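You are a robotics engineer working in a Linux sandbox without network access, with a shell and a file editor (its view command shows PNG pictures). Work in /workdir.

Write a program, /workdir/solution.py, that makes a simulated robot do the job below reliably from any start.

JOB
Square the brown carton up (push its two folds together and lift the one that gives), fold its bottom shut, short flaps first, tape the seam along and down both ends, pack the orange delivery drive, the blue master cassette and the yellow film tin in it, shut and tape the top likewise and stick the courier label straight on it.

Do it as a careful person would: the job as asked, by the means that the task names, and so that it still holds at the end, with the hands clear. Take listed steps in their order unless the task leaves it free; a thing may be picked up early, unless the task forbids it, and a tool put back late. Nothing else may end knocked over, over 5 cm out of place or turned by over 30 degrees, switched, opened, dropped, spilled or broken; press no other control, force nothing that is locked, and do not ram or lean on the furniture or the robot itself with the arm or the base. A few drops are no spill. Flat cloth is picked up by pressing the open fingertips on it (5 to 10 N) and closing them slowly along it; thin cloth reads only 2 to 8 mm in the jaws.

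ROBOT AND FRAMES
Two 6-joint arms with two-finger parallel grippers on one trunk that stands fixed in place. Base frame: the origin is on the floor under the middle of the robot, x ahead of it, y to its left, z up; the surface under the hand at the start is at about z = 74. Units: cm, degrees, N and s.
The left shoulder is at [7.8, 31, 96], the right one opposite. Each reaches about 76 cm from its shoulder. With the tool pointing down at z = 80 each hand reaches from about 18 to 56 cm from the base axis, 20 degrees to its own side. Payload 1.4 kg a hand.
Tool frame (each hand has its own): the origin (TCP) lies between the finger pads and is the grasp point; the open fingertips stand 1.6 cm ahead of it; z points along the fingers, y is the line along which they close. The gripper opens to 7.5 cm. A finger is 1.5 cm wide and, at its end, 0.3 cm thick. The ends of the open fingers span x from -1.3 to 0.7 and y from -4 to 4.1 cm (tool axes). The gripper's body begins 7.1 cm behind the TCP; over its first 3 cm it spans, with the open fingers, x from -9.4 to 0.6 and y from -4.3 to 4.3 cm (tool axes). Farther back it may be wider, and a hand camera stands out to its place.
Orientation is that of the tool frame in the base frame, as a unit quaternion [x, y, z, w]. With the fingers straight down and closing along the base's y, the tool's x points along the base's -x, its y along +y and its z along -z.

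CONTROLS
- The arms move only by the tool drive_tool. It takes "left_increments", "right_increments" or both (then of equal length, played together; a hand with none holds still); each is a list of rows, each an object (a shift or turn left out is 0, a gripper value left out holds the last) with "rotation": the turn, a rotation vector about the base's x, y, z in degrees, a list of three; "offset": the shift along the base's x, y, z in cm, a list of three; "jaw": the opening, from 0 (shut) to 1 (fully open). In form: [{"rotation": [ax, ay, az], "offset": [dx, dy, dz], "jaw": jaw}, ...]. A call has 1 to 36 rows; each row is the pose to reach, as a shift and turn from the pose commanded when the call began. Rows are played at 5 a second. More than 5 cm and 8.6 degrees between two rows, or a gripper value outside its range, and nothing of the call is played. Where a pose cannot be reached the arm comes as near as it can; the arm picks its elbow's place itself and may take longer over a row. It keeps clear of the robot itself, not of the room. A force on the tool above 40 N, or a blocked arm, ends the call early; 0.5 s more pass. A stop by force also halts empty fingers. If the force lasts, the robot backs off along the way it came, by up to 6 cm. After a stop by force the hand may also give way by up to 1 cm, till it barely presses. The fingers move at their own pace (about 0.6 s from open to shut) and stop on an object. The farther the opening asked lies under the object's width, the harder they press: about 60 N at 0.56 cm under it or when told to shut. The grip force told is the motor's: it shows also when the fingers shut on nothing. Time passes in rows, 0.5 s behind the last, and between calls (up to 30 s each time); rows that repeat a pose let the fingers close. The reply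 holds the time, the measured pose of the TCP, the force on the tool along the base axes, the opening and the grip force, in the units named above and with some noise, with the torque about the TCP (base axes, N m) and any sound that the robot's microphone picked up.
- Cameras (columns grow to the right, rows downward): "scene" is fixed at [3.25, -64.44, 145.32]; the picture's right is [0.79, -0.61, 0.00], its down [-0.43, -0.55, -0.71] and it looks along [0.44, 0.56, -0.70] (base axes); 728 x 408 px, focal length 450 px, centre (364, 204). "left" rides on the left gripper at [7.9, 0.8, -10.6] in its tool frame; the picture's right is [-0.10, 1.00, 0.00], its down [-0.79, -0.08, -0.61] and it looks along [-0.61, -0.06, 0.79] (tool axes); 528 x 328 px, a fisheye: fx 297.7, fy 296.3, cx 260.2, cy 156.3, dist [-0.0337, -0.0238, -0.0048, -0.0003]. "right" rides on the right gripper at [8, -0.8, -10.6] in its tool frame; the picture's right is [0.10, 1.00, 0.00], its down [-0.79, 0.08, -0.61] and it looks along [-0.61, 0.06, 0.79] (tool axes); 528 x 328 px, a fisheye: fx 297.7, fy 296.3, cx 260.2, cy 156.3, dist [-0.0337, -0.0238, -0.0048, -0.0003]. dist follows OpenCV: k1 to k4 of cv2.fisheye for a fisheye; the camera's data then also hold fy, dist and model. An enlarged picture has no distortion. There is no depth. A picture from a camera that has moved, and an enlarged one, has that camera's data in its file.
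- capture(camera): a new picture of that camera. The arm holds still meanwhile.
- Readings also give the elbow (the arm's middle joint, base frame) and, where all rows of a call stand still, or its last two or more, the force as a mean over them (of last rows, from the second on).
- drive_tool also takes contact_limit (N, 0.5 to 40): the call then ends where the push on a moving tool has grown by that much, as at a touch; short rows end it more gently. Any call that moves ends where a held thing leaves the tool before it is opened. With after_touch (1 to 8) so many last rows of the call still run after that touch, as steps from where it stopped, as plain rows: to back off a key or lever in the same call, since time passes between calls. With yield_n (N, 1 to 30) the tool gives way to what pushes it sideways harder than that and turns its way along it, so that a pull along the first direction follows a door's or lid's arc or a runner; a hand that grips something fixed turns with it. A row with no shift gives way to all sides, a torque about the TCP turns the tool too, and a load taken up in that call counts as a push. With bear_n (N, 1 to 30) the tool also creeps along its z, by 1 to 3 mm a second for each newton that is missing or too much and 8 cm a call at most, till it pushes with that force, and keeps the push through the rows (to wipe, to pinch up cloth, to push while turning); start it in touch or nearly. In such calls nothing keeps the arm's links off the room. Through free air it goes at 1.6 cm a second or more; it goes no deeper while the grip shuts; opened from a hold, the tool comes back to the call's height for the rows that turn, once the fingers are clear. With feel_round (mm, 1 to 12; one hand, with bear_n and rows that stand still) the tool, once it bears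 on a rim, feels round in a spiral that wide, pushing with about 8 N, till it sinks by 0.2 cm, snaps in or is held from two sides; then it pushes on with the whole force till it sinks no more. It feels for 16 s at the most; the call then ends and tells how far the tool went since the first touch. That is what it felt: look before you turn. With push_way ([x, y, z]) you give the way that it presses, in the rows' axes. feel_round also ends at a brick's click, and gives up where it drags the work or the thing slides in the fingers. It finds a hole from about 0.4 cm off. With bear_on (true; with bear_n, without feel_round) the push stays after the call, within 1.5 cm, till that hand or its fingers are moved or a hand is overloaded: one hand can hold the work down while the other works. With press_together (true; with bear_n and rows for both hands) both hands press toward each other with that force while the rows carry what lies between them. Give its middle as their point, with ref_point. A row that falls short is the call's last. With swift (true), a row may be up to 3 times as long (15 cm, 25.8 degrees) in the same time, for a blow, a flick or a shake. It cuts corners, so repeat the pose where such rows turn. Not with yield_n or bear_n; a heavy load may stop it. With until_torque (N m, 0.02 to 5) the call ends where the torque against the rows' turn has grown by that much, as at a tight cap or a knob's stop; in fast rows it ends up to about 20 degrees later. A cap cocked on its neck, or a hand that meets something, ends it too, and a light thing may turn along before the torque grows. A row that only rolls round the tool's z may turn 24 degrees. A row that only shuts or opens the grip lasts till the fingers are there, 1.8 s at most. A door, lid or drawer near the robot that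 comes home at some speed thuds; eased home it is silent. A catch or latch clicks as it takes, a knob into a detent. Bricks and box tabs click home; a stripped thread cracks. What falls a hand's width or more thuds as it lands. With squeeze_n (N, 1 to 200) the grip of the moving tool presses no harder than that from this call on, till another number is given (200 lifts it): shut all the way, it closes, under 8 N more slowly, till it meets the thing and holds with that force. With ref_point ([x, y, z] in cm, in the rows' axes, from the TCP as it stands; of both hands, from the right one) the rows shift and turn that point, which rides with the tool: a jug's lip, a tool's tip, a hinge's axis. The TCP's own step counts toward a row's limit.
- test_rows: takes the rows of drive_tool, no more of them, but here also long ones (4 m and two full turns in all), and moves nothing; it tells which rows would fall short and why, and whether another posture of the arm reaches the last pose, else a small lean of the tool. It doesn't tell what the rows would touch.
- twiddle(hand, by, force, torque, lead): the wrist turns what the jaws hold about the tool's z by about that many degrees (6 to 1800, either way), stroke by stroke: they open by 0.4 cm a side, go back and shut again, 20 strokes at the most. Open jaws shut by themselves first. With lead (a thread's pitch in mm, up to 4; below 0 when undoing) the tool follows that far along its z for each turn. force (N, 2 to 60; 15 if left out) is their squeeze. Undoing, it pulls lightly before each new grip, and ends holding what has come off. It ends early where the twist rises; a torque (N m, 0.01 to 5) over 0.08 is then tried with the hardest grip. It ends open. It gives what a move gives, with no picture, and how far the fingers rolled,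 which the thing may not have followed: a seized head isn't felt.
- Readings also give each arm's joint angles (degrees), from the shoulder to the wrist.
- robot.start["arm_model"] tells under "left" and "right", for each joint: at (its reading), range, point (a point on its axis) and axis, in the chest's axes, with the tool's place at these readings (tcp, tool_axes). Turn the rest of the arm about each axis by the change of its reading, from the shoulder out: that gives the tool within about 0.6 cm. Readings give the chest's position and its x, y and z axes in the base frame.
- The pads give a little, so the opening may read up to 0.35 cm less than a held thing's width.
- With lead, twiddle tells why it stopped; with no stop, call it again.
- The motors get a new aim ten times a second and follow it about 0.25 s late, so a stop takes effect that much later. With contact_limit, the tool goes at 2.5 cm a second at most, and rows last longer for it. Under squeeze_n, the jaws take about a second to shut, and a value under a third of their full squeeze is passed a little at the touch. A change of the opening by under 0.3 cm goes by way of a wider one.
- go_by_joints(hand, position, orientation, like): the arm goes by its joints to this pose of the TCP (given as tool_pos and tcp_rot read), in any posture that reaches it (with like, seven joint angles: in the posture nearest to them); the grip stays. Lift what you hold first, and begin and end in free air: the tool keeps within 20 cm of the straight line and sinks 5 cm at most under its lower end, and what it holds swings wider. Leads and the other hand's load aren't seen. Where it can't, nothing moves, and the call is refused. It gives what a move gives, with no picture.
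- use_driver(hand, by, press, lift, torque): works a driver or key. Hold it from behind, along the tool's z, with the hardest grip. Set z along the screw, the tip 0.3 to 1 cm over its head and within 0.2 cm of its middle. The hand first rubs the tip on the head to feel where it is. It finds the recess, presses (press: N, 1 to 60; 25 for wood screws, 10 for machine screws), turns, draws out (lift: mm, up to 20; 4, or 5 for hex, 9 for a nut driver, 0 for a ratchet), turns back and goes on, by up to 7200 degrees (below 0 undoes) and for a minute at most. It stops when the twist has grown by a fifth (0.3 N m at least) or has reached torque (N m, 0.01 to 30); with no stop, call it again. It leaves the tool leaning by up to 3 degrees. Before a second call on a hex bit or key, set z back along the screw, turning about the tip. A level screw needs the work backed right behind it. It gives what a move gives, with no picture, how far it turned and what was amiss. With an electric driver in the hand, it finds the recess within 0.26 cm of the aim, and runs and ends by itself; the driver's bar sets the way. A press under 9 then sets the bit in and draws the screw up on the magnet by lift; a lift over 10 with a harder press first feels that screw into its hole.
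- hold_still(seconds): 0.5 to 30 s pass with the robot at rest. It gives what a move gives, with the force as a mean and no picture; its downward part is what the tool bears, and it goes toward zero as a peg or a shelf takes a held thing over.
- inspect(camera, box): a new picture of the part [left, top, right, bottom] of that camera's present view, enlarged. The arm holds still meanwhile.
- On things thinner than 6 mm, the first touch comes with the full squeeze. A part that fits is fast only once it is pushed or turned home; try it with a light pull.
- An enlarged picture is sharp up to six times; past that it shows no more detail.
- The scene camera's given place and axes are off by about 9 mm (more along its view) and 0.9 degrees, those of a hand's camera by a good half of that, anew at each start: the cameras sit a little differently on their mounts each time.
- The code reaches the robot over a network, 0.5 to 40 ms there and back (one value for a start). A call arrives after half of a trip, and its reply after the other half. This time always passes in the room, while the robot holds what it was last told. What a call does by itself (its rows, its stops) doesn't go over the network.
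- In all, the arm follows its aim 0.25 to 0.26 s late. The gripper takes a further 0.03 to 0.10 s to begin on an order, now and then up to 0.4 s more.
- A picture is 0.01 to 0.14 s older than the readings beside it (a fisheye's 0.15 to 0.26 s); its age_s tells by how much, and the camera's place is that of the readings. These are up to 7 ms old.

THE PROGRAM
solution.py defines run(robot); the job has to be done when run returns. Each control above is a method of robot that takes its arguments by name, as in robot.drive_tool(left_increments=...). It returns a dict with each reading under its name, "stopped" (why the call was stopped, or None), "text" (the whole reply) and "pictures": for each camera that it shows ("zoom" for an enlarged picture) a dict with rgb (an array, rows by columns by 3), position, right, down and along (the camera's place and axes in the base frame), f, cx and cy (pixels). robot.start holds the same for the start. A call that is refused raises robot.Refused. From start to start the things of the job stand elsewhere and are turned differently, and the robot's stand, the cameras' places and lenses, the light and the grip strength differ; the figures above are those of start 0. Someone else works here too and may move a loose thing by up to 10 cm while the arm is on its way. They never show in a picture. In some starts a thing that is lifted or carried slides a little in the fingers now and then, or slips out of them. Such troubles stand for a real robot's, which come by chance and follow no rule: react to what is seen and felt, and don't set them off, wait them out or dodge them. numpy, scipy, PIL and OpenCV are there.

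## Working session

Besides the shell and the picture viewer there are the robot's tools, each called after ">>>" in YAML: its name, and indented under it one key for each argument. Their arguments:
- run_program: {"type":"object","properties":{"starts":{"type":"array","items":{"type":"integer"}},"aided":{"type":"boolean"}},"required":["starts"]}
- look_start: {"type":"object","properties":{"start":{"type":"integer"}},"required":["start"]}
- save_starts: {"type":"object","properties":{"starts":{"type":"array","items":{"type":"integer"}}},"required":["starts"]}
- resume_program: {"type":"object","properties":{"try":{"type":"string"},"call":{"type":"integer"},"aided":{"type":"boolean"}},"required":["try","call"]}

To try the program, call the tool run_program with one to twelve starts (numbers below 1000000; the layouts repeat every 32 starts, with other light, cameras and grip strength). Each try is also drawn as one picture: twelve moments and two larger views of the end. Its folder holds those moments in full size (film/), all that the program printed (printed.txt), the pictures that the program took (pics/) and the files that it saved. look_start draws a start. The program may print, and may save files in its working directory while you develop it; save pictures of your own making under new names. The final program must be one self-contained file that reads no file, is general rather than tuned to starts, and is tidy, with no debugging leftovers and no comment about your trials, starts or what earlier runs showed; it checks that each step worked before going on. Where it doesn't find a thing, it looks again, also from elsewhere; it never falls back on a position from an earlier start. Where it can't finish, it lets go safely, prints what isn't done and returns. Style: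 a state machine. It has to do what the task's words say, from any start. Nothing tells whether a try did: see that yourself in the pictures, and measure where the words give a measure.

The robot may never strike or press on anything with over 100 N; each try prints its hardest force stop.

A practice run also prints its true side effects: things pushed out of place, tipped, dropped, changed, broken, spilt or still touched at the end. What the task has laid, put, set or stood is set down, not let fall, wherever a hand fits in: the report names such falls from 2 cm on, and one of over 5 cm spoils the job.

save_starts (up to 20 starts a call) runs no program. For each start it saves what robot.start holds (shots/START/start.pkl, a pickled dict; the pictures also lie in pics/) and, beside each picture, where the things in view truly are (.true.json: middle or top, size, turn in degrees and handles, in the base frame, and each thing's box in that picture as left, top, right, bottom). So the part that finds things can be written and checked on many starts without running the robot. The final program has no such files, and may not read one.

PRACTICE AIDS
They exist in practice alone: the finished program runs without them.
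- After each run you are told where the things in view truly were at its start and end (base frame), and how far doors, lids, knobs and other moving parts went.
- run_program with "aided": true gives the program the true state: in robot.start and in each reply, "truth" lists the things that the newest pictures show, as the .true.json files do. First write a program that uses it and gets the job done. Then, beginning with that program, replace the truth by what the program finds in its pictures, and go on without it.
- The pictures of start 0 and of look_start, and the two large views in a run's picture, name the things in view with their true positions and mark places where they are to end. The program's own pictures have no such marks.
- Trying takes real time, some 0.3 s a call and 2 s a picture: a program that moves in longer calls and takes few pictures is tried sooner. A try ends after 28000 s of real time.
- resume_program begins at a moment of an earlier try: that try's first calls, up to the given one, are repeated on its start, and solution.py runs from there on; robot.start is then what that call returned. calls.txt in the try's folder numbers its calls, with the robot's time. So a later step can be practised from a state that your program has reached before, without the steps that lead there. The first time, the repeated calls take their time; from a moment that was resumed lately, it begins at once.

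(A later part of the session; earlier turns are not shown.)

```bash
cd /workdir && cat src/b_things.py src/c_pilot.py
```

```text
# ---------------------------------------------------------------- things

CORNERS = np.array(list(itertools.product((-1.0, 1.0), repeat=3)))


def block(centre, *halves):
    """Corners of a block, from its centre and three half edges."""
    return centre + CORNERS @ np.array(halves, float)


def slab(xs, ys, zs):
    return np.array(list(itertools.product(xs, ys, zs)), float)


def drum(x, y, radius, zs):
    return np.array([vec(x, y, z) + radius * spoke(angle) for z in zs for angle in range(0, 360, 15)])


class Thing:
    """A thing on the table, made of convex parts. Its values are x, y, yaw and whatever else shapes it."""

    def __init__(self, name, colour, parts):
        self.name, self.colour, self.own_parts, self.values = name, colour, parts, None

    @property
    def frame(self):
        return level(*self.values[:3])

    def parts(self, values=None):
        frame = level(*(self.values if values is None else values)[:3])
        return [frame @ part for part in self.own_parts]


class Item(Thing):
    """A thing to pack. It lies in the carton `place` cm from the middle and `layer` cm over the floor."""

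    def __init__(self, name, colour, size, place, layer=0.0):
        self.length, self.width, self.height = size
        self.place, self.layer, self.round = place, layer, self.length == self.width
        self.radius = self.width / 2 if self.round else math.hypot(self.length, self.width) / 2
        body = drum(0, 0, self.radius, (0, self.height)) if self.round else block(self.height / 2 * Z, *np.diag(size) / 2)
        super().__init__(name, colour, [body])


class Gun(Thing):
    """The tape gun, lying on its side: the origin is under the middle of the roll and the handle points along -x."""

    ROLLER, GRIP, MIDDLE, WEIGHT = vec(10.7, -5.85, 2.9), vec(-9.7, -2.55, 2.9), vec(-1.9, -0.85, 2.9), 4.7
    SLIDING_HOLD = Pose(GRIP, turn(Y, -30) @ DOWN)
    TAPING_HOLD = Pose(GRIP, turn(Y, -30) @ turn(Z, 180) @ DOWN)

    def __init__(self):
        super().__init__("tape gun", "gun", [drum(0, 0, 5.4, (0.5, 5.3)), slab((-18.75, -6.7), (-3.55, -1.55), (1.3, 4.5)),
                                             drum(*self.ROLLER[:2], 1.25, (0.4, 5.4))])


class Carton(Thing):
    """The carton. Its values are x, y, the heading of the long walls and the angle between neighbouring walls.

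    `lying`, it rests on a long wall, whose middle x and y give. Standing, it rests on open flaps or (`floored`) on
    its shut bottom. `upper` holds the angles of the upper short and long flaps, from 0 (open) to 90 (shut).
    """

    LENGTH, WIDTH, CARD, FLAP, SHORT_HINGE, LONG_HINGE = 20.0, 13.0, 0.35, 6.65, 4.45, 4.8

    def __init__(self):
        super().__init__("carton", "card", [])
        self.lying, self.floored, self.upper = True, False, (0, 0)

    @property
    def waist(self):
        """Height of the standing walls' middle over the table."""
        return self.LONG_HINGE + (0.3 if self.floored else self.FLAP)

    @property
    def lid(self):
        """Height of the shut long flaps over the table."""
        return self.waist + self.LONG_HINGE + self.CARD / 2

    def parts(self, values=None):
        x, y, yaw, corner = self.values if values is None else values
        across = spoke(180 - corner)
        short, long = across * self.WIDTH / 2, X * self.LENGTH / 2
        frame = (level(x, y, yaw, self.CARD) @ Pose(R=turn(X, 90)) @ Pose(short) if self.lying
                 else level(x, y, yaw, self.waist))
        walls = ((long, short, np.cross(across, Z), self.SHORT_HINGE), (short, long, Y, self.LONG_HINGE))
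        plates = []
        for ((middle, half, normal, hinge), upper), side in itertools.product(zip(walls, self.upper), (1, -1)):
            out = side * normal
            centre = side * middle + out * self.CARD / 2
            plates.append(block(centre, half, out * self.CARD / 2, Z * hinge))
            for end, angle in ((Z, upper), (-Z, 90 * self.floored)):
                c, s, _ = spoke(angle)
                leaf = (c * end - s * out) * self.FLAP / 2
                plates.append(block(centre + end * hinge + leaf, half - 0.3 * unit(half), leaf,
                                    (c * out + s * end) * self.CARD / 2))
        return list(frame @ np.array(plates))


class Solids:
    """Convex parts to keep away from."""

    def __init__(self, parts):
        planes = [np.unique(ConvexHull(part).equations.round(3), axis=0) for part in parts] or [[(0, 0, 0, 99.0)]]
        self.firsts = np.cumsum([0] + [len(some) for some in planes[:-1]])
        self.planes = np.vstack(planes)

    def distance(self, points):
        return np.maximum.reduceat(points @ self.planes[:, :3].T + self.planes[:, 3], self.firsts, axis=-1).min(-1)
# ---------------------------------------------------------------- finding poses and ways that keep clear

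class Pilot:
    """Rates poses by the room that they leave, picks among plans, and takes the hands through free air."""

    AMPLE = 1.5
    # Balls that fill a hand, in the tool frame: x, y, z, radius, and the share of the opening that adds to y.
    HAND = np.array([(x, side * y, z, radius, side * share)
                     for x, y, z, radius, share in ((-0.3, 0.1, 1.1, 0.6, 0.5), (-1.0, 0.2, -1.2, 1.2, 0.5),
                                                    (-2.0, 0.4, -4.2, 1.8, 0.5), (-8.3, 0.6, -7.0, 1.7, 0.5),
                                                    (-1.0, 2.8, -8.7, 1.8, 0), (-7.8, 2.8, -8.7, 1.8, 0))
                     for side in (1, -1)]
                    + [(-4.4, 0, -12.5, 3.5, 0), (3.5, 0, -12.2, 1.2, 0), (8.7, 0, -11.6, 2.5, 0)])
    FINGERS = 6  # so many of the balls are the fingers' ends

    def __init__(self, arms, things):
        self.arms, self.things = arms, things
        self.cargo = {hand: np.empty((0, 4)) for hand in HANDS}  # balls round what a hand carries

    def solids(self, *spared):
        return Solids([part for thing in self.things if thing not in spared and thing.values is not None
                       for part in thing.parts()])

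    def balls(self, hand, joints, opening):
        """Centres and radii of balls round a hand, its cargo, wrist and forearm."""
        pose, points, axes = self.arms.model[hand].chain(joints)
        own = np.vstack([self.HAND[:, :4] + np.outer(self.HAND[:, 4], (0, opening, 0, 0)), self.cargo[hand]])
        elbow = points[2] + 6 * unit(np.cross(points[3] - points[2], axes[2]))
        centres = np.vstack([pose @ own[:, :3], points[4], np.linspace(points[3], elbow, 4)])
        return centres, np.r_[own[:, 3], 6.0, 6.0, 4.0, 4.0, 5.0]

    def margin(self, step, avoid=None, touched=None, opening=0.0):
        """The least room in cm at a step, to joint limits (at five degrees a cm), the robot, the table and solids.

        Only the fingers may come near the `touched` solids.
        """
        rooms, shapes = [], []
        for hand, pose in step.items():
            model = self.arms.model[hand]
            joints = model.posture(pose)
            centres, radii = self.balls(hand, joints, opening)
            shapes.append((centres, radii))
            rooms.append((centres[:, 2] - radii)[self.FINGERS:len(self.HAND)].min() - TABLE + 1.0)
            if avoid:
                rooms.append((avoid.distance(centres) - radii).min())
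            if touched:
                rooms.append((touched.distance(centres) - radii)[self.FINGERS:len(self.HAND)].min() + 1.0)
            ordered = self.arms.strained(hand, joints, pose)
            if pose.force.any():
                centres = self.balls(hand, ordered, opening)[0]
            trunk = np.linalg.norm(np.maximum(centres[:, ::2] - (14.2, 84.5), 0), axis=1)
            shoulder = np.linalg.norm(np.maximum(centres - model.points[0], (-99, -99, 4)) - 4 * Z, axis=1) - 5
            rooms += [(np.minimum(trunk, shoulder) - radii).min() - 1.5,
                      min(model.room(joints) - 3, model.room(ordered) - 3, joints[2] - 30, ordered[2] - 30) / 5]
        if len(shapes) == 2:
            rooms.append(self.apart(*shapes))
        return min(rooms)

    @staticmethod
    def apart(first, second):
        distances = np.linalg.norm(first[0][:, None] - second[0], axis=-1)
        return (distances - 1.2 * (first[1][:, None] + second[1])).min()

    def choose(self, plan, avoid=None, touched=None, opening=0.0, **ranges):
        """The values, early in their ranges, with which plan(**values) gives steps with ample room; and that room."""
        best = (-math.inf, None, None)
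        for ranks in sorted(itertools.product(*(range(len(values)) for values in ranges.values())), key=sum):
            cost, room = 0.08 * sum(ranks), self.AMPLE
            if room - cost <= best[0]:
                break
            choice = {name: values[rank] for (name, values), rank in zip(ranges.items(), ranks)}
            for step in plan(**choice):
                room = min(room, self.margin(step, avoid, touched, opening))
                if room - cost <= best[0]:
                    break
            else:
                best = (room - cost, choice, room)
        return best[1:]

    def steps(self, plan, *rooms, **ranges):
        """The steps of the plan with the values that choose() picks."""
        return plan(**self.choose(plan, *rooms, **ranges)[0])

    def way(self, hand, goal, opening):
        """Poses from the present one to the goal that keep clear of the things and the other arm."""
        arms, model, other = self.arms, self.arms.model[hand], OTHER[hand]
        begin, avoid = arms.aim[hand].shifted(NOTHING), self.solids()
        beside = self.balls(other, arms.joints(other), arms.width(other))
        first, last = model.solve(begin)[0], model.solve(goal)[0]

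        def room(pose):
            return min(self.margin({hand: pose}, avoid, opening=opening),
                       self.apart(self.balls(hand, model.posture(pose), opening), beside))

        ends = [(pose.p, room(pose) - 0.3) for pose in (begin, goal)]
        home = unit((model.points[0] + 25 * X - (begin.p + goal.p) / 2) * (1, 1, 0))
        routes = [[begin.p, goal.p]]
        for lift, back in itertools.product((0, 3, 7, 12, 17, 23), (0, 7, 15)):
            height = max(begin.p[2], goal.p[2]) + lift
            over = [vec(*pose.p[:2], height) for pose in (begin, goal)]
            routes.append([begin.p, over[0], (over[0] + over[1]) / 2 + back * home, over[1], goal.p])
        best = (math.inf, None)
        for route in sorted(map(np.array, routes), key=lambda points: np.linalg.norm(np.diff(points, axis=0), axis=1).sum()):
            turned = vec(0, 1) if len(route) == 2 else vec(0, 0, 0.5, 1, 1)
            knots = np.column_stack([route, turned])
            legs = np.linalg.norm(np.diff(knots, axis=0) * (1, 1, 1, np.abs(last - first).max() / 4), axis=1)
            cost, poses = 0.02 * legs.sum(), []
            for knot in np.vstack([np.linspace(a, b, int(leg / 3) + 2)[1:] for a, b, leg in zip(knots, knots[1:], legs)]):
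                if cost >= best[0]:
                    break
                poses.append(Pose(knot[:3], model.chain(first + knot[3] * (last - first))[0].R))
                wanted = min(2.0, *(least + 0.3 * np.linalg.norm(knot[:3] - end) for end, least in ends))
                cost += max(0.0, wanted - room(poses[-1]))
            if cost < best[0]:
                best = (cost, poses)
        return best[1][:-1] + [goal]

    def go(self, step, jaws=None, speed=22.0):
        """Take the hands to a step through free air, one after the other."""
        arms, jaws = self.arms, jaws or {}

        def crowding(hand):
            return -self.apart(self.balls(hand, arms.model[hand].posture(step[hand]), 0),
                               self.balls(OTHER[hand], arms.joints(OTHER[hand]), 0))

        for hand in sorted(step, key=crowding):
            jaw = {hand: jaws[hand]} if hand in jaws else {}
            if jaw or (arms.aim[hand].gap(step[hand]) > (0.1, 0.5)).any():
                way = self.way(hand, step[hand], max(arms.width(hand), jaws.get(hand, 0)))
                arms.move(*({hand: pose} for pose in way), speed=speed, spin=41, jaws=jaw)

    def park(self, *hands):
        self.go({hand: finger(hand, (34, 36 * SIDE[hand], 95), 15) for hand in hands or HANDS})

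    def outward(self, hand, point):
        """The heading from a hand's shoulder to a point."""
        return heading(point - self.arms.model[hand].points[0])
```

```bash
cd /workdir && cat src/f_job.py
```

```text
# ---------------------------------------------------------------- the job

def within(frame, *steps):
    """Steps that are given in a frame, in the base frame."""
    return [{hand: frame @ pose for hand, pose in step.items()} for step in steps]


def mirrored(at, pitch, tilt, force=NOTHING):
    """A step with the left fingertips at `at`, and the right hand as the left one's mirror image."""
    return {hand: finger(hand, vec(1, side, 1) * at, pitch, tilt, vec(1, side, 1) * force) for hand, side in SIDE.items()}


def rolling(x, z, lean, force=NOTHING):
    """The step, in the lid's frame, that has the gun's roller at x and z on the seam and its handle leaning back."""
    c, s, _ = spoke(lean)
    axes = np.array([(s, 0, -c), (c, 0, s), (0, -1, 0)]).T @ Gun.TAPING_HOLD.R
    return {"right": placing(Gun.TAPING_HOLD.inv() @ Gun.ROLLER, (x, 0, z), axes, force)}


class Job:
    """The state machine. Each state does one step, checks it, and returns the state to go on with."""

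    def __init__(self, robot):
        self.arms = Arms(robot)
        self.carton, self.gun = Carton(), Gun()
        self.feeder = Thing("label feeder", "dark", [slab((-2.6, 9.2), (-6, 6), (0, 7.4)), slab((-5, 5), (-2.8, 2.8), (7.4, 7.6))])
        self.items = [Item("delivery drive", "orange", (9.5, 5.5, 2.0), 3.6), Item("film tin", "yellow", (5.6, 5.6, 2.1), -5.6),
                      Item("master cassette", "blue", (7.5, 5.2, 1.7), 0.5, layer=2.1)]
        self.pilot = Pilot(self.arms, [self.carton, self.gun, self.feeder, *self.items])
        self.eyes = Eyes(self.arms, self.pilot)
        self.unpacked = list(self.items)
        self.gun_home = self.flat_place = self.tape_place = self.pack_place = None
        self.trim = NOTHING

    # ---- looking round and making room

    def survey(self):
        self.eyes.survey(self.carton, self.gun, self.feeder, self.items)
        self.gun_home = self.gun.frame
        return self.plan

    def plan(self):
        """Pick the places where the carton is squared up, taped and packed."""
        front, pilot = self.eyes.front, self.pilot
        fixed = Solids(self.feeder.parts() + self.gun.parts())
        swept = Solids(self.feeder.parts() + self.gun.parts() + self.gun.parts([*self.gun.values[:2], 60]))

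        def spots(x, y, radius):
            grid = [vec(x + dx, y + dy, TABLE + 3) for dx in (0, 2, -2) for dy in range(-10, 15, 2)]
            return sorted(grid, key=lambda p: 2 * abs(p[0] - x) + abs(p[1] - y) + 9 * max(0, radius - swept.distance(p)))[:9]

        def taping(spot, yaw):
            keys = [rolling(11.6, 0, 5, -4 * X), rolling(14, -4.6, 5), rolling(-11.6, -5.5, 56, 4 * X), rolling(-16, -4, 33)]
            return [step for height in (16.4, 10.1) for step in within(level(*spot[:2], yaw, height), *keys)]

        def packing(spot, yaw):
            return [step for item in self.items for step in self.lowering(item, level(*spot[:2], yaw))]

        def squaring(x, y, yaw):
            frame = level(x, y, yaw)
            return sum(self.popping(frame), []) + sum(self.clasping(frame), [])

        choice, _ = pilot.choose(taping, spot=spots(max(45, front + 13), -10, 14.5), yaw=(-33, -38, -43))
        self.tape_place = level(*choice["spot"][:2], choice["yaw"])
        choice, _ = pilot.choose(packing, spot=spots(max(38, front + 11), 1, 13), yaw=(65, 55, 45))
        self.pack_place = level(*choice["spot"][:2], choice["yaw"])
        x, y = self.tape_place.p[:2]
        choice, _ = pilot.choose(squaring, fixed, x=x + vec(0, -2, 2, -4), y=y + vec(2, 4, 0, 6, 8, -2, 10, 12, -4, -6), yaw=(0,))
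        self.flat_place = level(**choice)
        return self.clear

    def clear(self):
        """Slide the things to pack out of the carton's way, to where the left hand reaches them well."""
        needed = [self.flat_place @ slab((-12, 12), (-24, 11), (0, 9)), self.flat_place @ slab((-2, 10), (10, 23), (0, 9)),
                  self.tape_place @ drum(0, 0, 14.5, (0, 9)), self.pack_place @ drum(0, 0, 13, (0, 9))]
        shoulder = self.arms.model["left"].points[0]
        for item in sorted(self.items, key=lambda item: np.linalg.norm(item.frame.p - shoulder)):
            self.make_handy(item, needed)
        return self.lay_out

    def make_handy(self, item, needed):
        shoulder = self.arms.model["left"].points[0]
        neighbours = Solids(self.feeder.parts() + [other.parts()[0] for other in self.unpacked if other is not item])
        needed = Solids(needed)

        def faults(points, spare):
            points = points + Z
            return np.maximum([item.radius + spare - needed.distance(points),
                               item.radius + spare + 1 - neighbours.distance(points),
                               item.radius + spare - 2 - self.eyes.bare_table(points),
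                               np.linalg.norm((points - shoulder)[..., :2], axis=-1) - 46 + spare,
                               29 + spare - points[..., 0]], 0).sum(0)

        for _ in range(4):
            if faults(item.frame.p, 0.0) == 0:
                return
            self.eyes.locate(item, ["left"])
            begin = item.frame.p
            grid = slab(range(22, 75), range(-20, 48), [TABLE])
            goal = grid[np.argmin(30 * faults(grid, 1.5) + np.linalg.norm(grid - begin, axis=1) - 1.05 * grid[:, 1])]
            if np.linalg.norm(goal - begin) < 2.0:
                return
            self.drag(item, self.slide_way(item, goal, grid[::2]))
            self.eyes.locate(item, ["left"])
        raise Trouble(f"the {item.name} could not be slid within reach")

    def slide_way(self, item, goal, turns):
        """A way over the table with one turn, clear of the feeder and, as far as can be, of the other things."""
        begin, shares = item.frame.p, np.linspace(0, 1, 12)[:, None, None]
        hard, soft = Solids(self.feeder.parts()), self.pilot.solids(item)
        costs = 0
        for end in (begin, goal):
            points = end + shares * (turns - end) + 0.5 * Z
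            short = [weight * np.maximum(item.radius + 1 - room, 0) ** 2 for weight, room in
                     ((3, hard.distance(points)), (1, soft.distance(points)), (1, self.eyes.bare_table(points) + 2))]
            costs = costs + np.linalg.norm(turns - end, axis=1) * (1 + np.sum(short, 0).mean(0))
        return [begin, turns[np.argmin(costs)], goal]

    def drag(self, item, way):
        """Draw a thing over the table with a fingertip on its middle."""
        points = np.vstack([np.linspace(a, b, 4)[:-1] for a, b in zip(way, way[1:])] + way[-1:]) + (item.height + 0.1) * Z

        def plan(pitch, roll, yaw):
            def at(point, force=NOTHING):
                reach = np.linalg.norm((point - self.arms.model["left"].points[0])[:2])
                return {"left": finger("left", point, np.interp(reach, (45, 72), (25, 62)) + pitch, 0, force,
                                       self.pilot.outward("left", point) + yaw, roll)}
            pulls = [at(b, -4 * Z + 1.5 * unit(b - a + 1e-6)) for a, b in zip(points, points[1:])]
            return [at(points[0] + 3 * Z), at(points[0]), at(points[0], -4 * Z), *pulls, at(points[-1]), at(points[-1] + 4 * Z)]

        steps = self.pilot.steps(plan, self.pilot.solids(item), pitch=(0, 8, -8), roll=(0, -45, 45, -90, 90), yaw=(0, 20, -20))
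        self.pilot.go(steps[0], {"left": 0})
        self.arms.move(*steps[1:], speed=9)
        item.values[:2] = way[-1][:2]

    def lay_out(self):
        """Slide the flat carton to where both its folds are free."""
        carton = self.carton
        for _ in range(4):
            self.eyes.locate(carton)
            begin = carton.frame @ Pose(R=turn(Z, -90))
            if (begin.gap(self.flat_place) < (1.8, 7)).all():
                return self.square_up

            def on(frame, height, force=NOTHING):
                return within(frame @ Pose(-6.5 * Y), mirrored(vec(0, 11, height), 25, 10, force))[0]

            way = [on(begin.toward(self.flat_place, share), 1.0, -5 * Z) for share in np.linspace(0, 1, 5)]
            for before, step in zip(way, way[1:]):
                for hand, pose in step.items():
                    pose.force += 2.0 * unit(pose @ TIP - before[hand] @ TIP)
            self.pilot.go(on(begin, 4), dict.fromkeys(HANDS, 0))
            self.arms.move(on(begin, 1.0), *way, on(self.flat_place, 1.0), on(self.flat_place, 5), speed=8)
            carton.values[:3] = *self.flat_place.p[:2], heading(self.flat_place.R[:, 1])
        raise Trouble("the flat carton did not slide to its place")

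    # ---- squaring the carton up

    @staticmethod
    def popping(frame):
        """Steps that close in on the flat carton's folds, lift the right one, push them together and let go."""
        def step(angle, span, push, tilt):
            along = turn(X, -angle) @ -Y
            return {"left": finger("left", (0, 0.5, 0.1), 10, tilt, vec(0, -min(0.7 * push, 4), -3)),
                    "right": finger("right", span * along + 0.1 * Z, 10, 18 - 0.75 * angle, -push * along - 2 * Z * (angle == 0))}

        def beside(height, press):
            return {"left": finger("left", (0, 2, height), 10, 30, -press * Z),
                    "right": finger("right", (0, -35.2, height), 10, 18, -press * Z)}

        away = {"left": finger("left", (0, 4, 5), 10, 50), "right": finger("right", (0, -27, 17), 10, 0)}
        phases = ([beside(4, 0), beside(0.1, 0), beside(0.1, 1.5)], [step(0, 33.6, 1, 30), step(0, 33.6, 8, 30)],
                  [step(5, 33.6, 8, 33)], [step(angle, 33.6, 6, 30 + 0.65 * angle) for angle in (15, 25, 33)],
                  [step(34, 28, 4, 54), step(37, 20, 4, 54)], [step(35, 27, 0, 54), away])
        return [within(frame @ Pose(10 * Y), *phase) for phase in phases]

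    def square_up(self):
        carton, arms = self.carton, self.arms
        lower, close, prise, lift, push, leave = self.popping(carton.frame @ Pose(R=turn(Z, -90)))
        self.pilot.go(lower[0], dict.fromkeys(HANDS, 0))
        arms.move(*lower[1:], speed=6)
        arms.move(*close, *prise, speed=3)
        arms.move(*lift, speed=6)
        arms.move(*push, speed=5)
        arms.move(*leave, speed=8)
        carton.values[3] = 48
        self.eyes.locate(carton)
        if carton.values[3] < 25:
            raise Trouble("the carton stayed flat")
        return self.stand_up

    @staticmethod
    def clasping(frame, corner=48.0):
        """Steps that push the lying, slanted carton square by its short bottom flaps and clasp it there."""
        def step(angle, gap=0.0, push=0.0, tilt=20):
            c, s, _ = spoke(angle)
            up, out = vec(0, -c, s), vec(0, s, c)
            edge = vec(-8, -10, 0.35) + 12.7 * up - 0.35 * out
            right = edge + vec(0, np.interp(angle, (48, 90), (0.3, -0.2)) - gap, -3.5)
            return {"left": finger("left", vec(-8, 10, 0.35) + 4.2 * up + (0.55 + gap) * out, 30, 35 + 0.3 * (angle - 48),
                                   -push * unit(vec(0, 1, 0.9 - 0.03 * (tilt - 20)))),
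                    "right": finger("right", right, 30, tilt, push * Y)}

        return [within(frame, step(corner, 3.5)),
                within(frame, step(corner), *(step(angle, 0, 2.5) for angle in np.linspace(corner, 90, 5)), step(90, 0, 3, 48))]

    def stand_up(self):
        """Lift the carton by its short bottom flaps, so that it swings bottom up, and crease them to hold it square."""
        carton, arms = self.carton, self.arms
        frame = carton.frame @ Pose(R=turn(Z, -90))
        near, clasp = self.clasping(frame, carton.values[3])
        self.pilot.go(near[0], dict.fromkeys(HANDS, 0))
        arms.move(*clasp, speed=4)
        begin = Pose((arms.tip("left") + arms.tip("right")) / 2, frame.R)
        first = begin.inv() @ arms.tip("left")
        last = np.linalg.norm(first) * unit(vec(-2.7, 10, 0))
        end = level(*self.tape_place.p[:2], 0, 21.2)

        def holding(left, pitch, tilt=48, push=3.0, press=0.0):
            return {hand: finger(hand, side * left, pitch, tilt, -side * push * unit(left) - press * Z) for hand, side in SIDE.items()}

        lift = [within(begin.toward(end, share), holding(np.linalg.norm(first) * unit(first + (last - first) * share ** 2),
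                                                         30 - 15 * share))[0] for share in (0, 0.3, 0.6, 0.85, 1)]
        arms.move(*lift, speed=6, dwell=3)
        crease = [within(end.shifted(-2 * Z), holding(last, 15))[0]]
        for angle in (20, 40, 60, 80):
            c, s, _ = spoke(angle)
            crease += within(end.shifted((3.5 * c + 0.5 * s - 5.5) * Z), holding(last - 3.5 * s * Y, 15, 48 - angle / 4, 5 * c, 4 * s))
        arms.move(*crease, speed=4)
        arms.move(*within(end, holding(last + 5 * Y, 15, 30, 0)), speed=6)
        carton.lying, carton.upper, carton.values = False, (25, 0), vec(*end.p[:2], 97, 100)
        self.eyes.locate(carton)
        return self.short_flaps

    # ---- flaps

    def facing(self, yaw, height=0.0):
        """The standing carton's frame, by whichever end heads nearer to `yaw`."""
        x, y, own = self.carton.values[:3]
        return level(x, y, yaw + wrap(own - yaw, 180), height)

    def short_flaps(self):
        """Bend the short flaps far in, one while the other keeps the carton square, so that they spring back level."""
        carton, arms = self.carton, self.arms
        frame = self.facing(90, carton.waist + carton.SHORT_HINGE) @ Pose(R=turn(Z, -90))
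        rest = carton.upper[0]

        def on(hand, angle, push=0.0, gap=0.0):
            c, s, _ = spoke(angle)
            normal = vec(0, c, s)
            at = vec(-1.5, 10.17 - 5.6 * s, 5.6 * c) + (0.4 + gap) * normal
            return {hand: frame @ mirrored(at, 18, np.interp(angle, (25, 90, 155), (40, 18, 7)), -push * normal)[hand]}

        def both(*values):
            return {**on("left", *values), **on("right", *values)}

        self.pilot.go(both(rest, 0, 3), dict.fromkeys(HANDS, 0))
        arms.move(both(rest), *(both(angle, min(0.25 * (angle - rest), 5.5)) for angle in np.linspace(rest, 120, 8)[1:]), speed=6)
        for hand in HANDS:
            arms.move(on(hand, 138, 5.5), on(hand, 156, 6), speed=5)
            arms.move(on(hand, 138, 4), on(hand, 120, 2.5), speed=6)
        arms.move(both(95), both(75), both(75, 0, 9), speed=10)
        carton.upper, carton.values[3] = (88, 0), 90
        self.eyes.locate(carton)
        return self.long_flaps

    def swing(self, place, tolerance=(2.0, 6.0)):
        """Pinch a long flap and slide the standing carton round to a place."""
        carton, arms = self.carton, self.arms
        for _ in range(4):
            begin = self.facing(heading(place.R[:, 0]))
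            if (begin.gap(place) < tolerance).all():
                return
            least = wrap(heading(place.R[:, 0]) - heading(begin.R[:, 0]))

            def plan(hand, side, back, lean, angle):
                hold = Pose((0, side * 6.67, carton.lid + 4.9), turn(Z, back) @ turn(Y, -lean) @ DOWN)
                way = [Pose(begin.toward(place, share).p, turn(Z, share * angle) @ begin.R) @ hold for share in np.linspace(0, 1, 7)]
                return [{hand: pose} for pose in (way[0].shifted(4.5 * Z), *way, way[-1].shifted(4.5 * Z))]

            steps = self.pilot.steps(plan, self.pilot.solids(carton), hand=("right", "left"), side=(1, -1), back=(0, 180),
                                     lean=(0, 15, -15, 30, -30), angle=(least, least - math.copysign(180, least)))
            (hand,) = steps[0]
            self.pilot.park(OTHER[hand])
            self.pilot.go(steps[0], {hand: 4.5})
            arms.move(steps[1], speed=6)
            arms.move(jaws={hand: 0})
            arms.move(*steps[2:-1], spin=30, speed=10)
            arms.move(jaws={hand: 3.5})
            arms.move(steps[-1], speed=8)
            carton.values[:3] = *place.p[:2], heading(place.R[:, 0])
            self.eyes.locate(carton)
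        raise Trouble("the carton did not slide to its place")

    def long_flaps(self):
        """Fold both long flaps down and leave the left hand's open fingers across the seam."""
        carton, arms = self.carton, self.arms
        self.swing(self.tape_place)
        lid = self.facing(0, carton.lid)

        def plan(pitch):
            def on(angle, gap=0.0):
                c, s, _ = spoke(angle)
                normal = vec(0, c, s)
                return mirrored(vec(0, 6.67 - 5.4 * s, 5.4 * c - 0.18) + (0.4 + gap) * normal, pitch, 48 - angle * 20 / 90,
                                -min(0.3 * angle, 7.5) * normal)
            return within(lid, on(0, 3), *(on(angle) for angle in (0, 10, 25, 40, 55, 70, 80, 90)))

        steps = self.pilot.steps(plan, self.pilot.solids(carton), pitch=(15, 22, 30))
        self.pilot.go(steps[0], dict.fromkeys(HANDS, 0))
        arms.move(*steps[1:], speed=4)
        if any((lid.inv() @ arms.tip(hand))[2] > 1.8 for hand in HANDS):
            raise Trouble("the long flaps did not go down")
        carton.upper = (90, 90)

        def spread(y, z, press=0.0):
            return {"left": finger("left", (-5, y, z), 25, 0, -press * Z)}

        keep = finger("right", lid.inv() @ arms.tip("right"), 10, 52, -8.5 * Z)
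        arms.move(*within(lid, {"left": finger("left", (0, 4.3, 7.5), 20, 28), "right": keep}))
        arms.move(*within(lid, spread(1.8, 6.5)), jaws={"left": 3.6})
        arms.move(*within(lid, spread(1.5, 4), spread(0.4, 2.5, 5), spread(0, 0.5, 8), spread(0, 0.5, 22)), speed=4)
        arms.move(*within(lid, {"right": finger("right", (0, -10, 6), 10, 52)}))
        return self.take_gun

    # ---- taping

    def slide_gun(self, goal):
        """Slide the gun round over the table by its handle."""
        gun, arms = self.gun, self.arms
        way = [gun.frame.toward(goal, share) @ Gun.SLIDING_HOLD for share in np.linspace(0, 1, 6)]
        self.grasp_gun(way[0])
        arms.move(*({"right": Pose(pose.p, pose.R, 3 * Z, Gun.SLIDING_HOLD.inv() @ Gun.MIDDLE)} for pose in way), {"right": way[-1]})
        arms.move(jaws={"right": 5})
        arms.move({"right": way[-1].shifted(7 * Z)})
        gun.values[:] = *goal.p[:2], heading(goal.R[:, 0])
        self.eyes.locate(gun, ["right"])

    def grasp_gun(self, hold):
        self.pilot.go({"right": hold.shifted(7 * Z)}, {"right": 5})
        self.arms.move({"right": hold}, speed=8)
        self.arms.move(jaws={"right": 0})
        if not 1.7 < self.arms.width("right") < 2.7:
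            raise Trouble("the tape gun's handle is not in the fingers")

    def take_gun(self):
        """Take the gun with the camera on the roller's side, turning it on the table first if the wrist needs that."""
        gun, arms, pilot = self.gun, self.arms, self.pilot
        self.eyes.locate(gun, ["right"])

        def plan(yaw, nearer):
            hold = level(gun.values[0] - nearer, gun.values[1], yaw) @ Gun.TAPING_HOLD
            return [{"right": hold}, {"right": hold.shifted(7 * Z)}]

        if pilot.choose(plan, yaw=[gun.values[2]], nearer=[0])[1] < 0:
            choice, _ = pilot.choose(plan, yaw=range(30, 75, 10), nearer=(0, 2, 4, 6, 8))
            self.slide_gun(level(gun.values[0] - choice["nearer"], gun.values[1], choice["yaw"]))
        hold = gun.frame @ Gun.TAPING_HOLD
        self.grasp_gun(hold)
        to_tool = Gun.TAPING_HOLD.inv()
        arms.load["right"] = (Gun.WEIGHT, to_tool @ Gun.MIDDLE)
        pilot.things.remove(gun)
        pilot.cargo["right"] = np.column_stack([to_tool @ [(0, 0, 2.9), Gun.ROLLER, (-17.5, -2.5, 2.9)], (6.0, 3.0, 2.0)])
        arms.move({"right": hold.shifted(Z)}, {"right": hold.shifted(9 * Z)}, speed=8)
        return self.tape

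    def roll(self, lid, x, z, lean, push=NOTHING, limit=1.5):
        """Take the roller to a place on the seam, trimming the force on the axes that it is free to move along."""
        arms, free = self.arms, push == 0
        (step,) = within(lid, rolling(x, z, lean, push + self.trim * free))
        arms.move(step, speed=5, spin=25)
        point = step["right"].point
        where = lid.inv() @ (arms.pose("right") @ point)
        give = arms.model["right"].give(arms.joints("right"), point) @ lid.R
        compliance = np.radians(give.T @ (give * ArmModel.STIFFNESS[:, None]))
        self.trim = np.clip((self.trim + np.linalg.solve(compliance, ((x, 0, z) - where) * free)) * free, -limit, limit)
        return where

    def tape(self):
        """Roll tape up the far end, along the seam and down the near end, and tip the gun to cut it."""
        carton, arms, pilot = self.carton, self.arms, self.pilot
        lid, end = self.facing(0, carton.lid), 11.6
        self.trim = NOTHING
        pilot.go(within(lid, rolling(end + 2.9, -4.6, 5))[0])
        for x, z, push in ((end + 1.9, -4.6, 0), (end + 1.9, -4.6, 0), (end, -4.6, 1), (end, -4.6, 3.5), (end, -3.2, 3.5),
                           (end, -1.8, 3.5), (end, -0.4, 3.5), (end, 0.2, 1.2)):
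            self.roll(lid, x, z, 5, -push * X, 3.0)
        self.roll(lid, end - 1.2, 1.8, 7)
        self.roll(lid, 9.5, 1.4, 8, -3 * Z)
        for x in (9, 7, 5):
            self.roll(lid, x, 1.4, 10, -7 * Z)

        def aside(yaw, pitch):
            return within(lid, {"left": finger("left", (0, 17, 7), pitch, 0, yaw=yaw)})

        arms.move(*within(lid, *({"left": finger("left", at, 25)} for at in ((-5, 0, 0.5), (-5, 2, 6)))), speed=8)
        arms.move(*pilot.steps(aside, pilot.solids(), yaw=(-30, -15, 0), pitch=(35, 45)))
        for x, lean in ((3, 14), (1, 18), (-1, 23), (-3, 28), (-5, 34), (-7, 42), (-9, 50)):
            self.roll(lid, x, 1.6, lean, -6.5 * Z)

        def steady(x, yaw, pitch, roll):
            return within(lid, *({"left": finger("left", (x, y, z), pitch, 0, -press * Z, yaw, roll)}
                                 for y, z, press in ((4, 5, 0), (2, 0.4, 0), (2, 0.4, 18))))

        guns = [step["right"] @ Gun.TAPING_HOLD.inv() for step in within(lid, rolling(-9, 1.3, 48), rolling(-end, -5, 30))]
        steadying = pilot.steps(steady, Solids([gun @ part for gun in guns for part in self.gun.own_parts]),
                                x=(1, 3, -1), yaw=(-40, -25, -10), pitch=(35, 45), roll=(0, 30, 60))
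        arms.move(*steadying, speed=10, jaws={"left": 0})
        self.trim = NOTHING
        for x, z, lean, push in ((-10, 1.8, 54, -Z), (-end - 1.4, 1.0, 56, NOTHING), (-end - 1.4, -1.0, 56, NOTHING),
                                 (-end - 0.5, -1.0, 56, 3.5 * X), (-end - 2.0, -1.0, 56, NOTHING), (-end - 2.0, -2.5, 56, NOTHING),
                                 (-end - 0.5, -2.5, 56, 2 * X), (-end - 0.5, -2.5, 56, 4 * X)):
            self.roll(lid, x, z, lean, push, 2.5)
        for z in (-3.5, -4.5, -5.5):
            self.roll(lid, -end - 0.5, z, 56, 4 * X, 2.5)
        for lean in (48, 42, 37, 32):
            self.roll(lid, -end - 0.5, -5.4, lean, 3 * X, 2.5)
            if "snap" in arms.heard[-1]:
                break
        arms.move(*within(lid, rolling(-end - 4.5, -4, 35)), speed=6)
        arms.move(*steadying[::-1], speed=10)
        return self.lay_gun_down

    def lay_gun_down(self):
        gun, arms, pilot = self.gun, self.arms, self.pilot
        hold = gun.frame @ Gun.TAPING_HOLD
        pilot.park("left")
        pilot.go({"right": hold.shifted(7 * Z)})
        arms.move({"right": hold}, speed=6)
        arms.load["right"], pilot.cargo["right"] = (0.0, NOTHING), np.empty((0, 4))
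        arms.move({"right": hold})
        arms.move(jaws={"right": 5})
        pilot.things.append(gun)
        arms.move({"right": hold.shifted(7 * Z)})
        self.eyes.locate(self.carton)
        return self.take_label if self.carton.floored else self.turn_over

    # ---- turning over and packing

    def turn_over(self):
        """Lift the carton by the long flaps that it stands on, so that it swings round, and set it on its bottom."""
        carton, arms = self.carton, self.arms
        frame = self.facing(0)

        def plan(pitch):
            def at(x, z, push=4.0, gap=0.0):
                return mirrored(vec(x, 7.1 + gap, z), pitch, 48, -push * Y)
            return within(frame, at(-2, 3.8, 0, 3.5), at(-2, 3.8, 0), at(-2, 3.8), at(-1, 7), at(0, 10.5), at(-2, 13), at(-2, 16),
                          at(0, 19), at(2, 19), at(2, 12.7), at(2, 12.7, 0), at(2, 13, 0, 3.5))

        steps = self.pilot.steps(plan, self.pilot.solids(carton), pitch=(15, 22, 30, 5))
        self.pilot.go(steps[0], dict.fromkeys(HANDS, 0))
        arms.move(*steps[1:], speed=5)
        carton.floored, carton.upper = True, (0, 0)
        self.eyes.locate(carton)
        return self.pack

    def lowering(self, item, frame):
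        """Steps that take an item into the carton, the hand leaning to keep its camera over the flaps."""
        back = 180 if item.place > 0 else 0
        x = math.copysign(max(abs(item.place), 2.5), item.place)
        return within(frame, *({"left": finger("left", (x, 0, z), -12 if item.layer else -17, yaw=back)}
                               for z in (19.5, 6 + item.layer, 1.1 + item.layer)))

    def pack(self):
        """Put the next item into the carton."""
        carton, arms, pilot, item = self.carton, self.arms, self.pilot, self.unpacked[0]
        self.swing(self.pack_place, (3.0, 10.0))
        pilot.park("right")
        self.eyes.locate(item, ["left"])
        self.make_handy(item, [carton.frame @ slab((-10.5, 10.5), (-7, 7), (0, 9))])
        frame = self.facing(heading(self.pack_place.R[:, 0]))
        over, low, down = self.lowering(item, frame)
        offset = max(2.5 - abs(item.place), 0)

        def plan(yaw, lean):
            return within(item.frame @ Pose(R=turn(Z, yaw)), *({"left": finger("left", (-offset, 0, z), -lean)} for z in (5, 0.45)))

        above, grasp = pilot.steps(plan, pilot.solids(item), None, OPENING, yaw=range(0, 360, 45 if item.round else 180),
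                                   lean=np.arange(12 if item.layer else 17, -4, -2.5))
        pilot.go(above, {"left": OPENING})
        arms.move(grasp, speed=6)
        arms.move(jaws={"left": 0}, squeeze_n=30)
        arms.move(above, speed=8)
        if abs(arms.width("left") - item.width) > 0.7:
            raise Trouble(f"the {item.name} is not in the fingers")
        pilot.things.remove(item)
        pilot.cargo["left"] = np.array([(x - offset, 0, 1.0, 2.5) for x in (3 - item.length / 2, item.length / 2 - 3)])
        pilot.go(over)
        arms.move(low, speed=10)
        arms.move(down, speed=4)
        arms.move(jaws={"left": item.width + 1.0}, squeeze_n=200)
        pilot.cargo["left"] = np.empty((0, 4))
        arms.move(low, over, speed=10)
        self.unpacked.remove(item)
        self.eyes.locate(carton)
        return self.pack if self.unpacked else self.short_flaps

    # ---- label, and tidying up

    def take_label(self):
        arms, pilot = self.arms, self.pilot
        self.eyes.locate(self.feeder, ["left"])

        def plan(pitch):
            return within(self.feeder.frame, *({"left": finger("left", (x, 0, z), pitch, roll=-90)}
                                               for x, z in ((-8, 8), (-3.8, 7.5), (-6.8, 8.5), (-12, 12))))

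        before, edge, *away = pilot.steps(plan, pilot.solids(self.feeder), pitch=(65, 60, 70))
        pilot.go(before, {"left": 3.4})
        arms.move(edge, speed=5)
        arms.move(jaws={"left": 0})
        arms.move(*away, speed=4)
        pilot.cargo["left"] = np.array([(0, 0, z, 4.0) for z in (4, 8)])
        return self.stick_label

    def stick_label(self):
        arms, pilot = self.arms, self.pilot
        lid = self.facing(0, self.carton.lid)

        def left(x, z, pitch=68):
            return {"left": lid @ finger("left", (x, 0, z), pitch, roll=-90)}

        def right(x, z, press=0.0):
            return {"right": lid @ finger("right", (x, 0, z), 35, 0, -press * Z, yaw=65)}

        pilot.go(left(-2, 7))
        arms.move(left(-2, 3.5), left(-3.1, 0.6), speed=3)
        pilot.cargo["left"] = np.empty((0, 4))
        pilot.go(right(4, 4), {"right": 0})
        arms.move(right(4, 0.3), right(4, 0.3, 8), speed=5)
        arms.move(left(-3.1, 1.0), jaws={"left": 1.1}, dwell=3)
        arms.move(left(-5.4, 1.5), left(-9, 1.5), left(-12, 4), speed=4)
        pilot.park("left")
        arms.move(right(4, 0.3), right(4, 3), right(-3, 3), right(-3, 0.3), right(-3, 0.3, 8), right(-3, 0.3), right(-3, 5), speed=8)
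        self.eyes.locate(self.carton)
        return self.tidy

    def tidy(self):
        """Slide the gun back to where it lay and take the hands away."""
        self.eyes.locate(self.gun, ["right"])
        if (self.gun.frame.gap(self.gun_home) > (2.5, 12)).any():
            self.slide_gun(self.gun_home)
        self.pilot.park()
        return None
```

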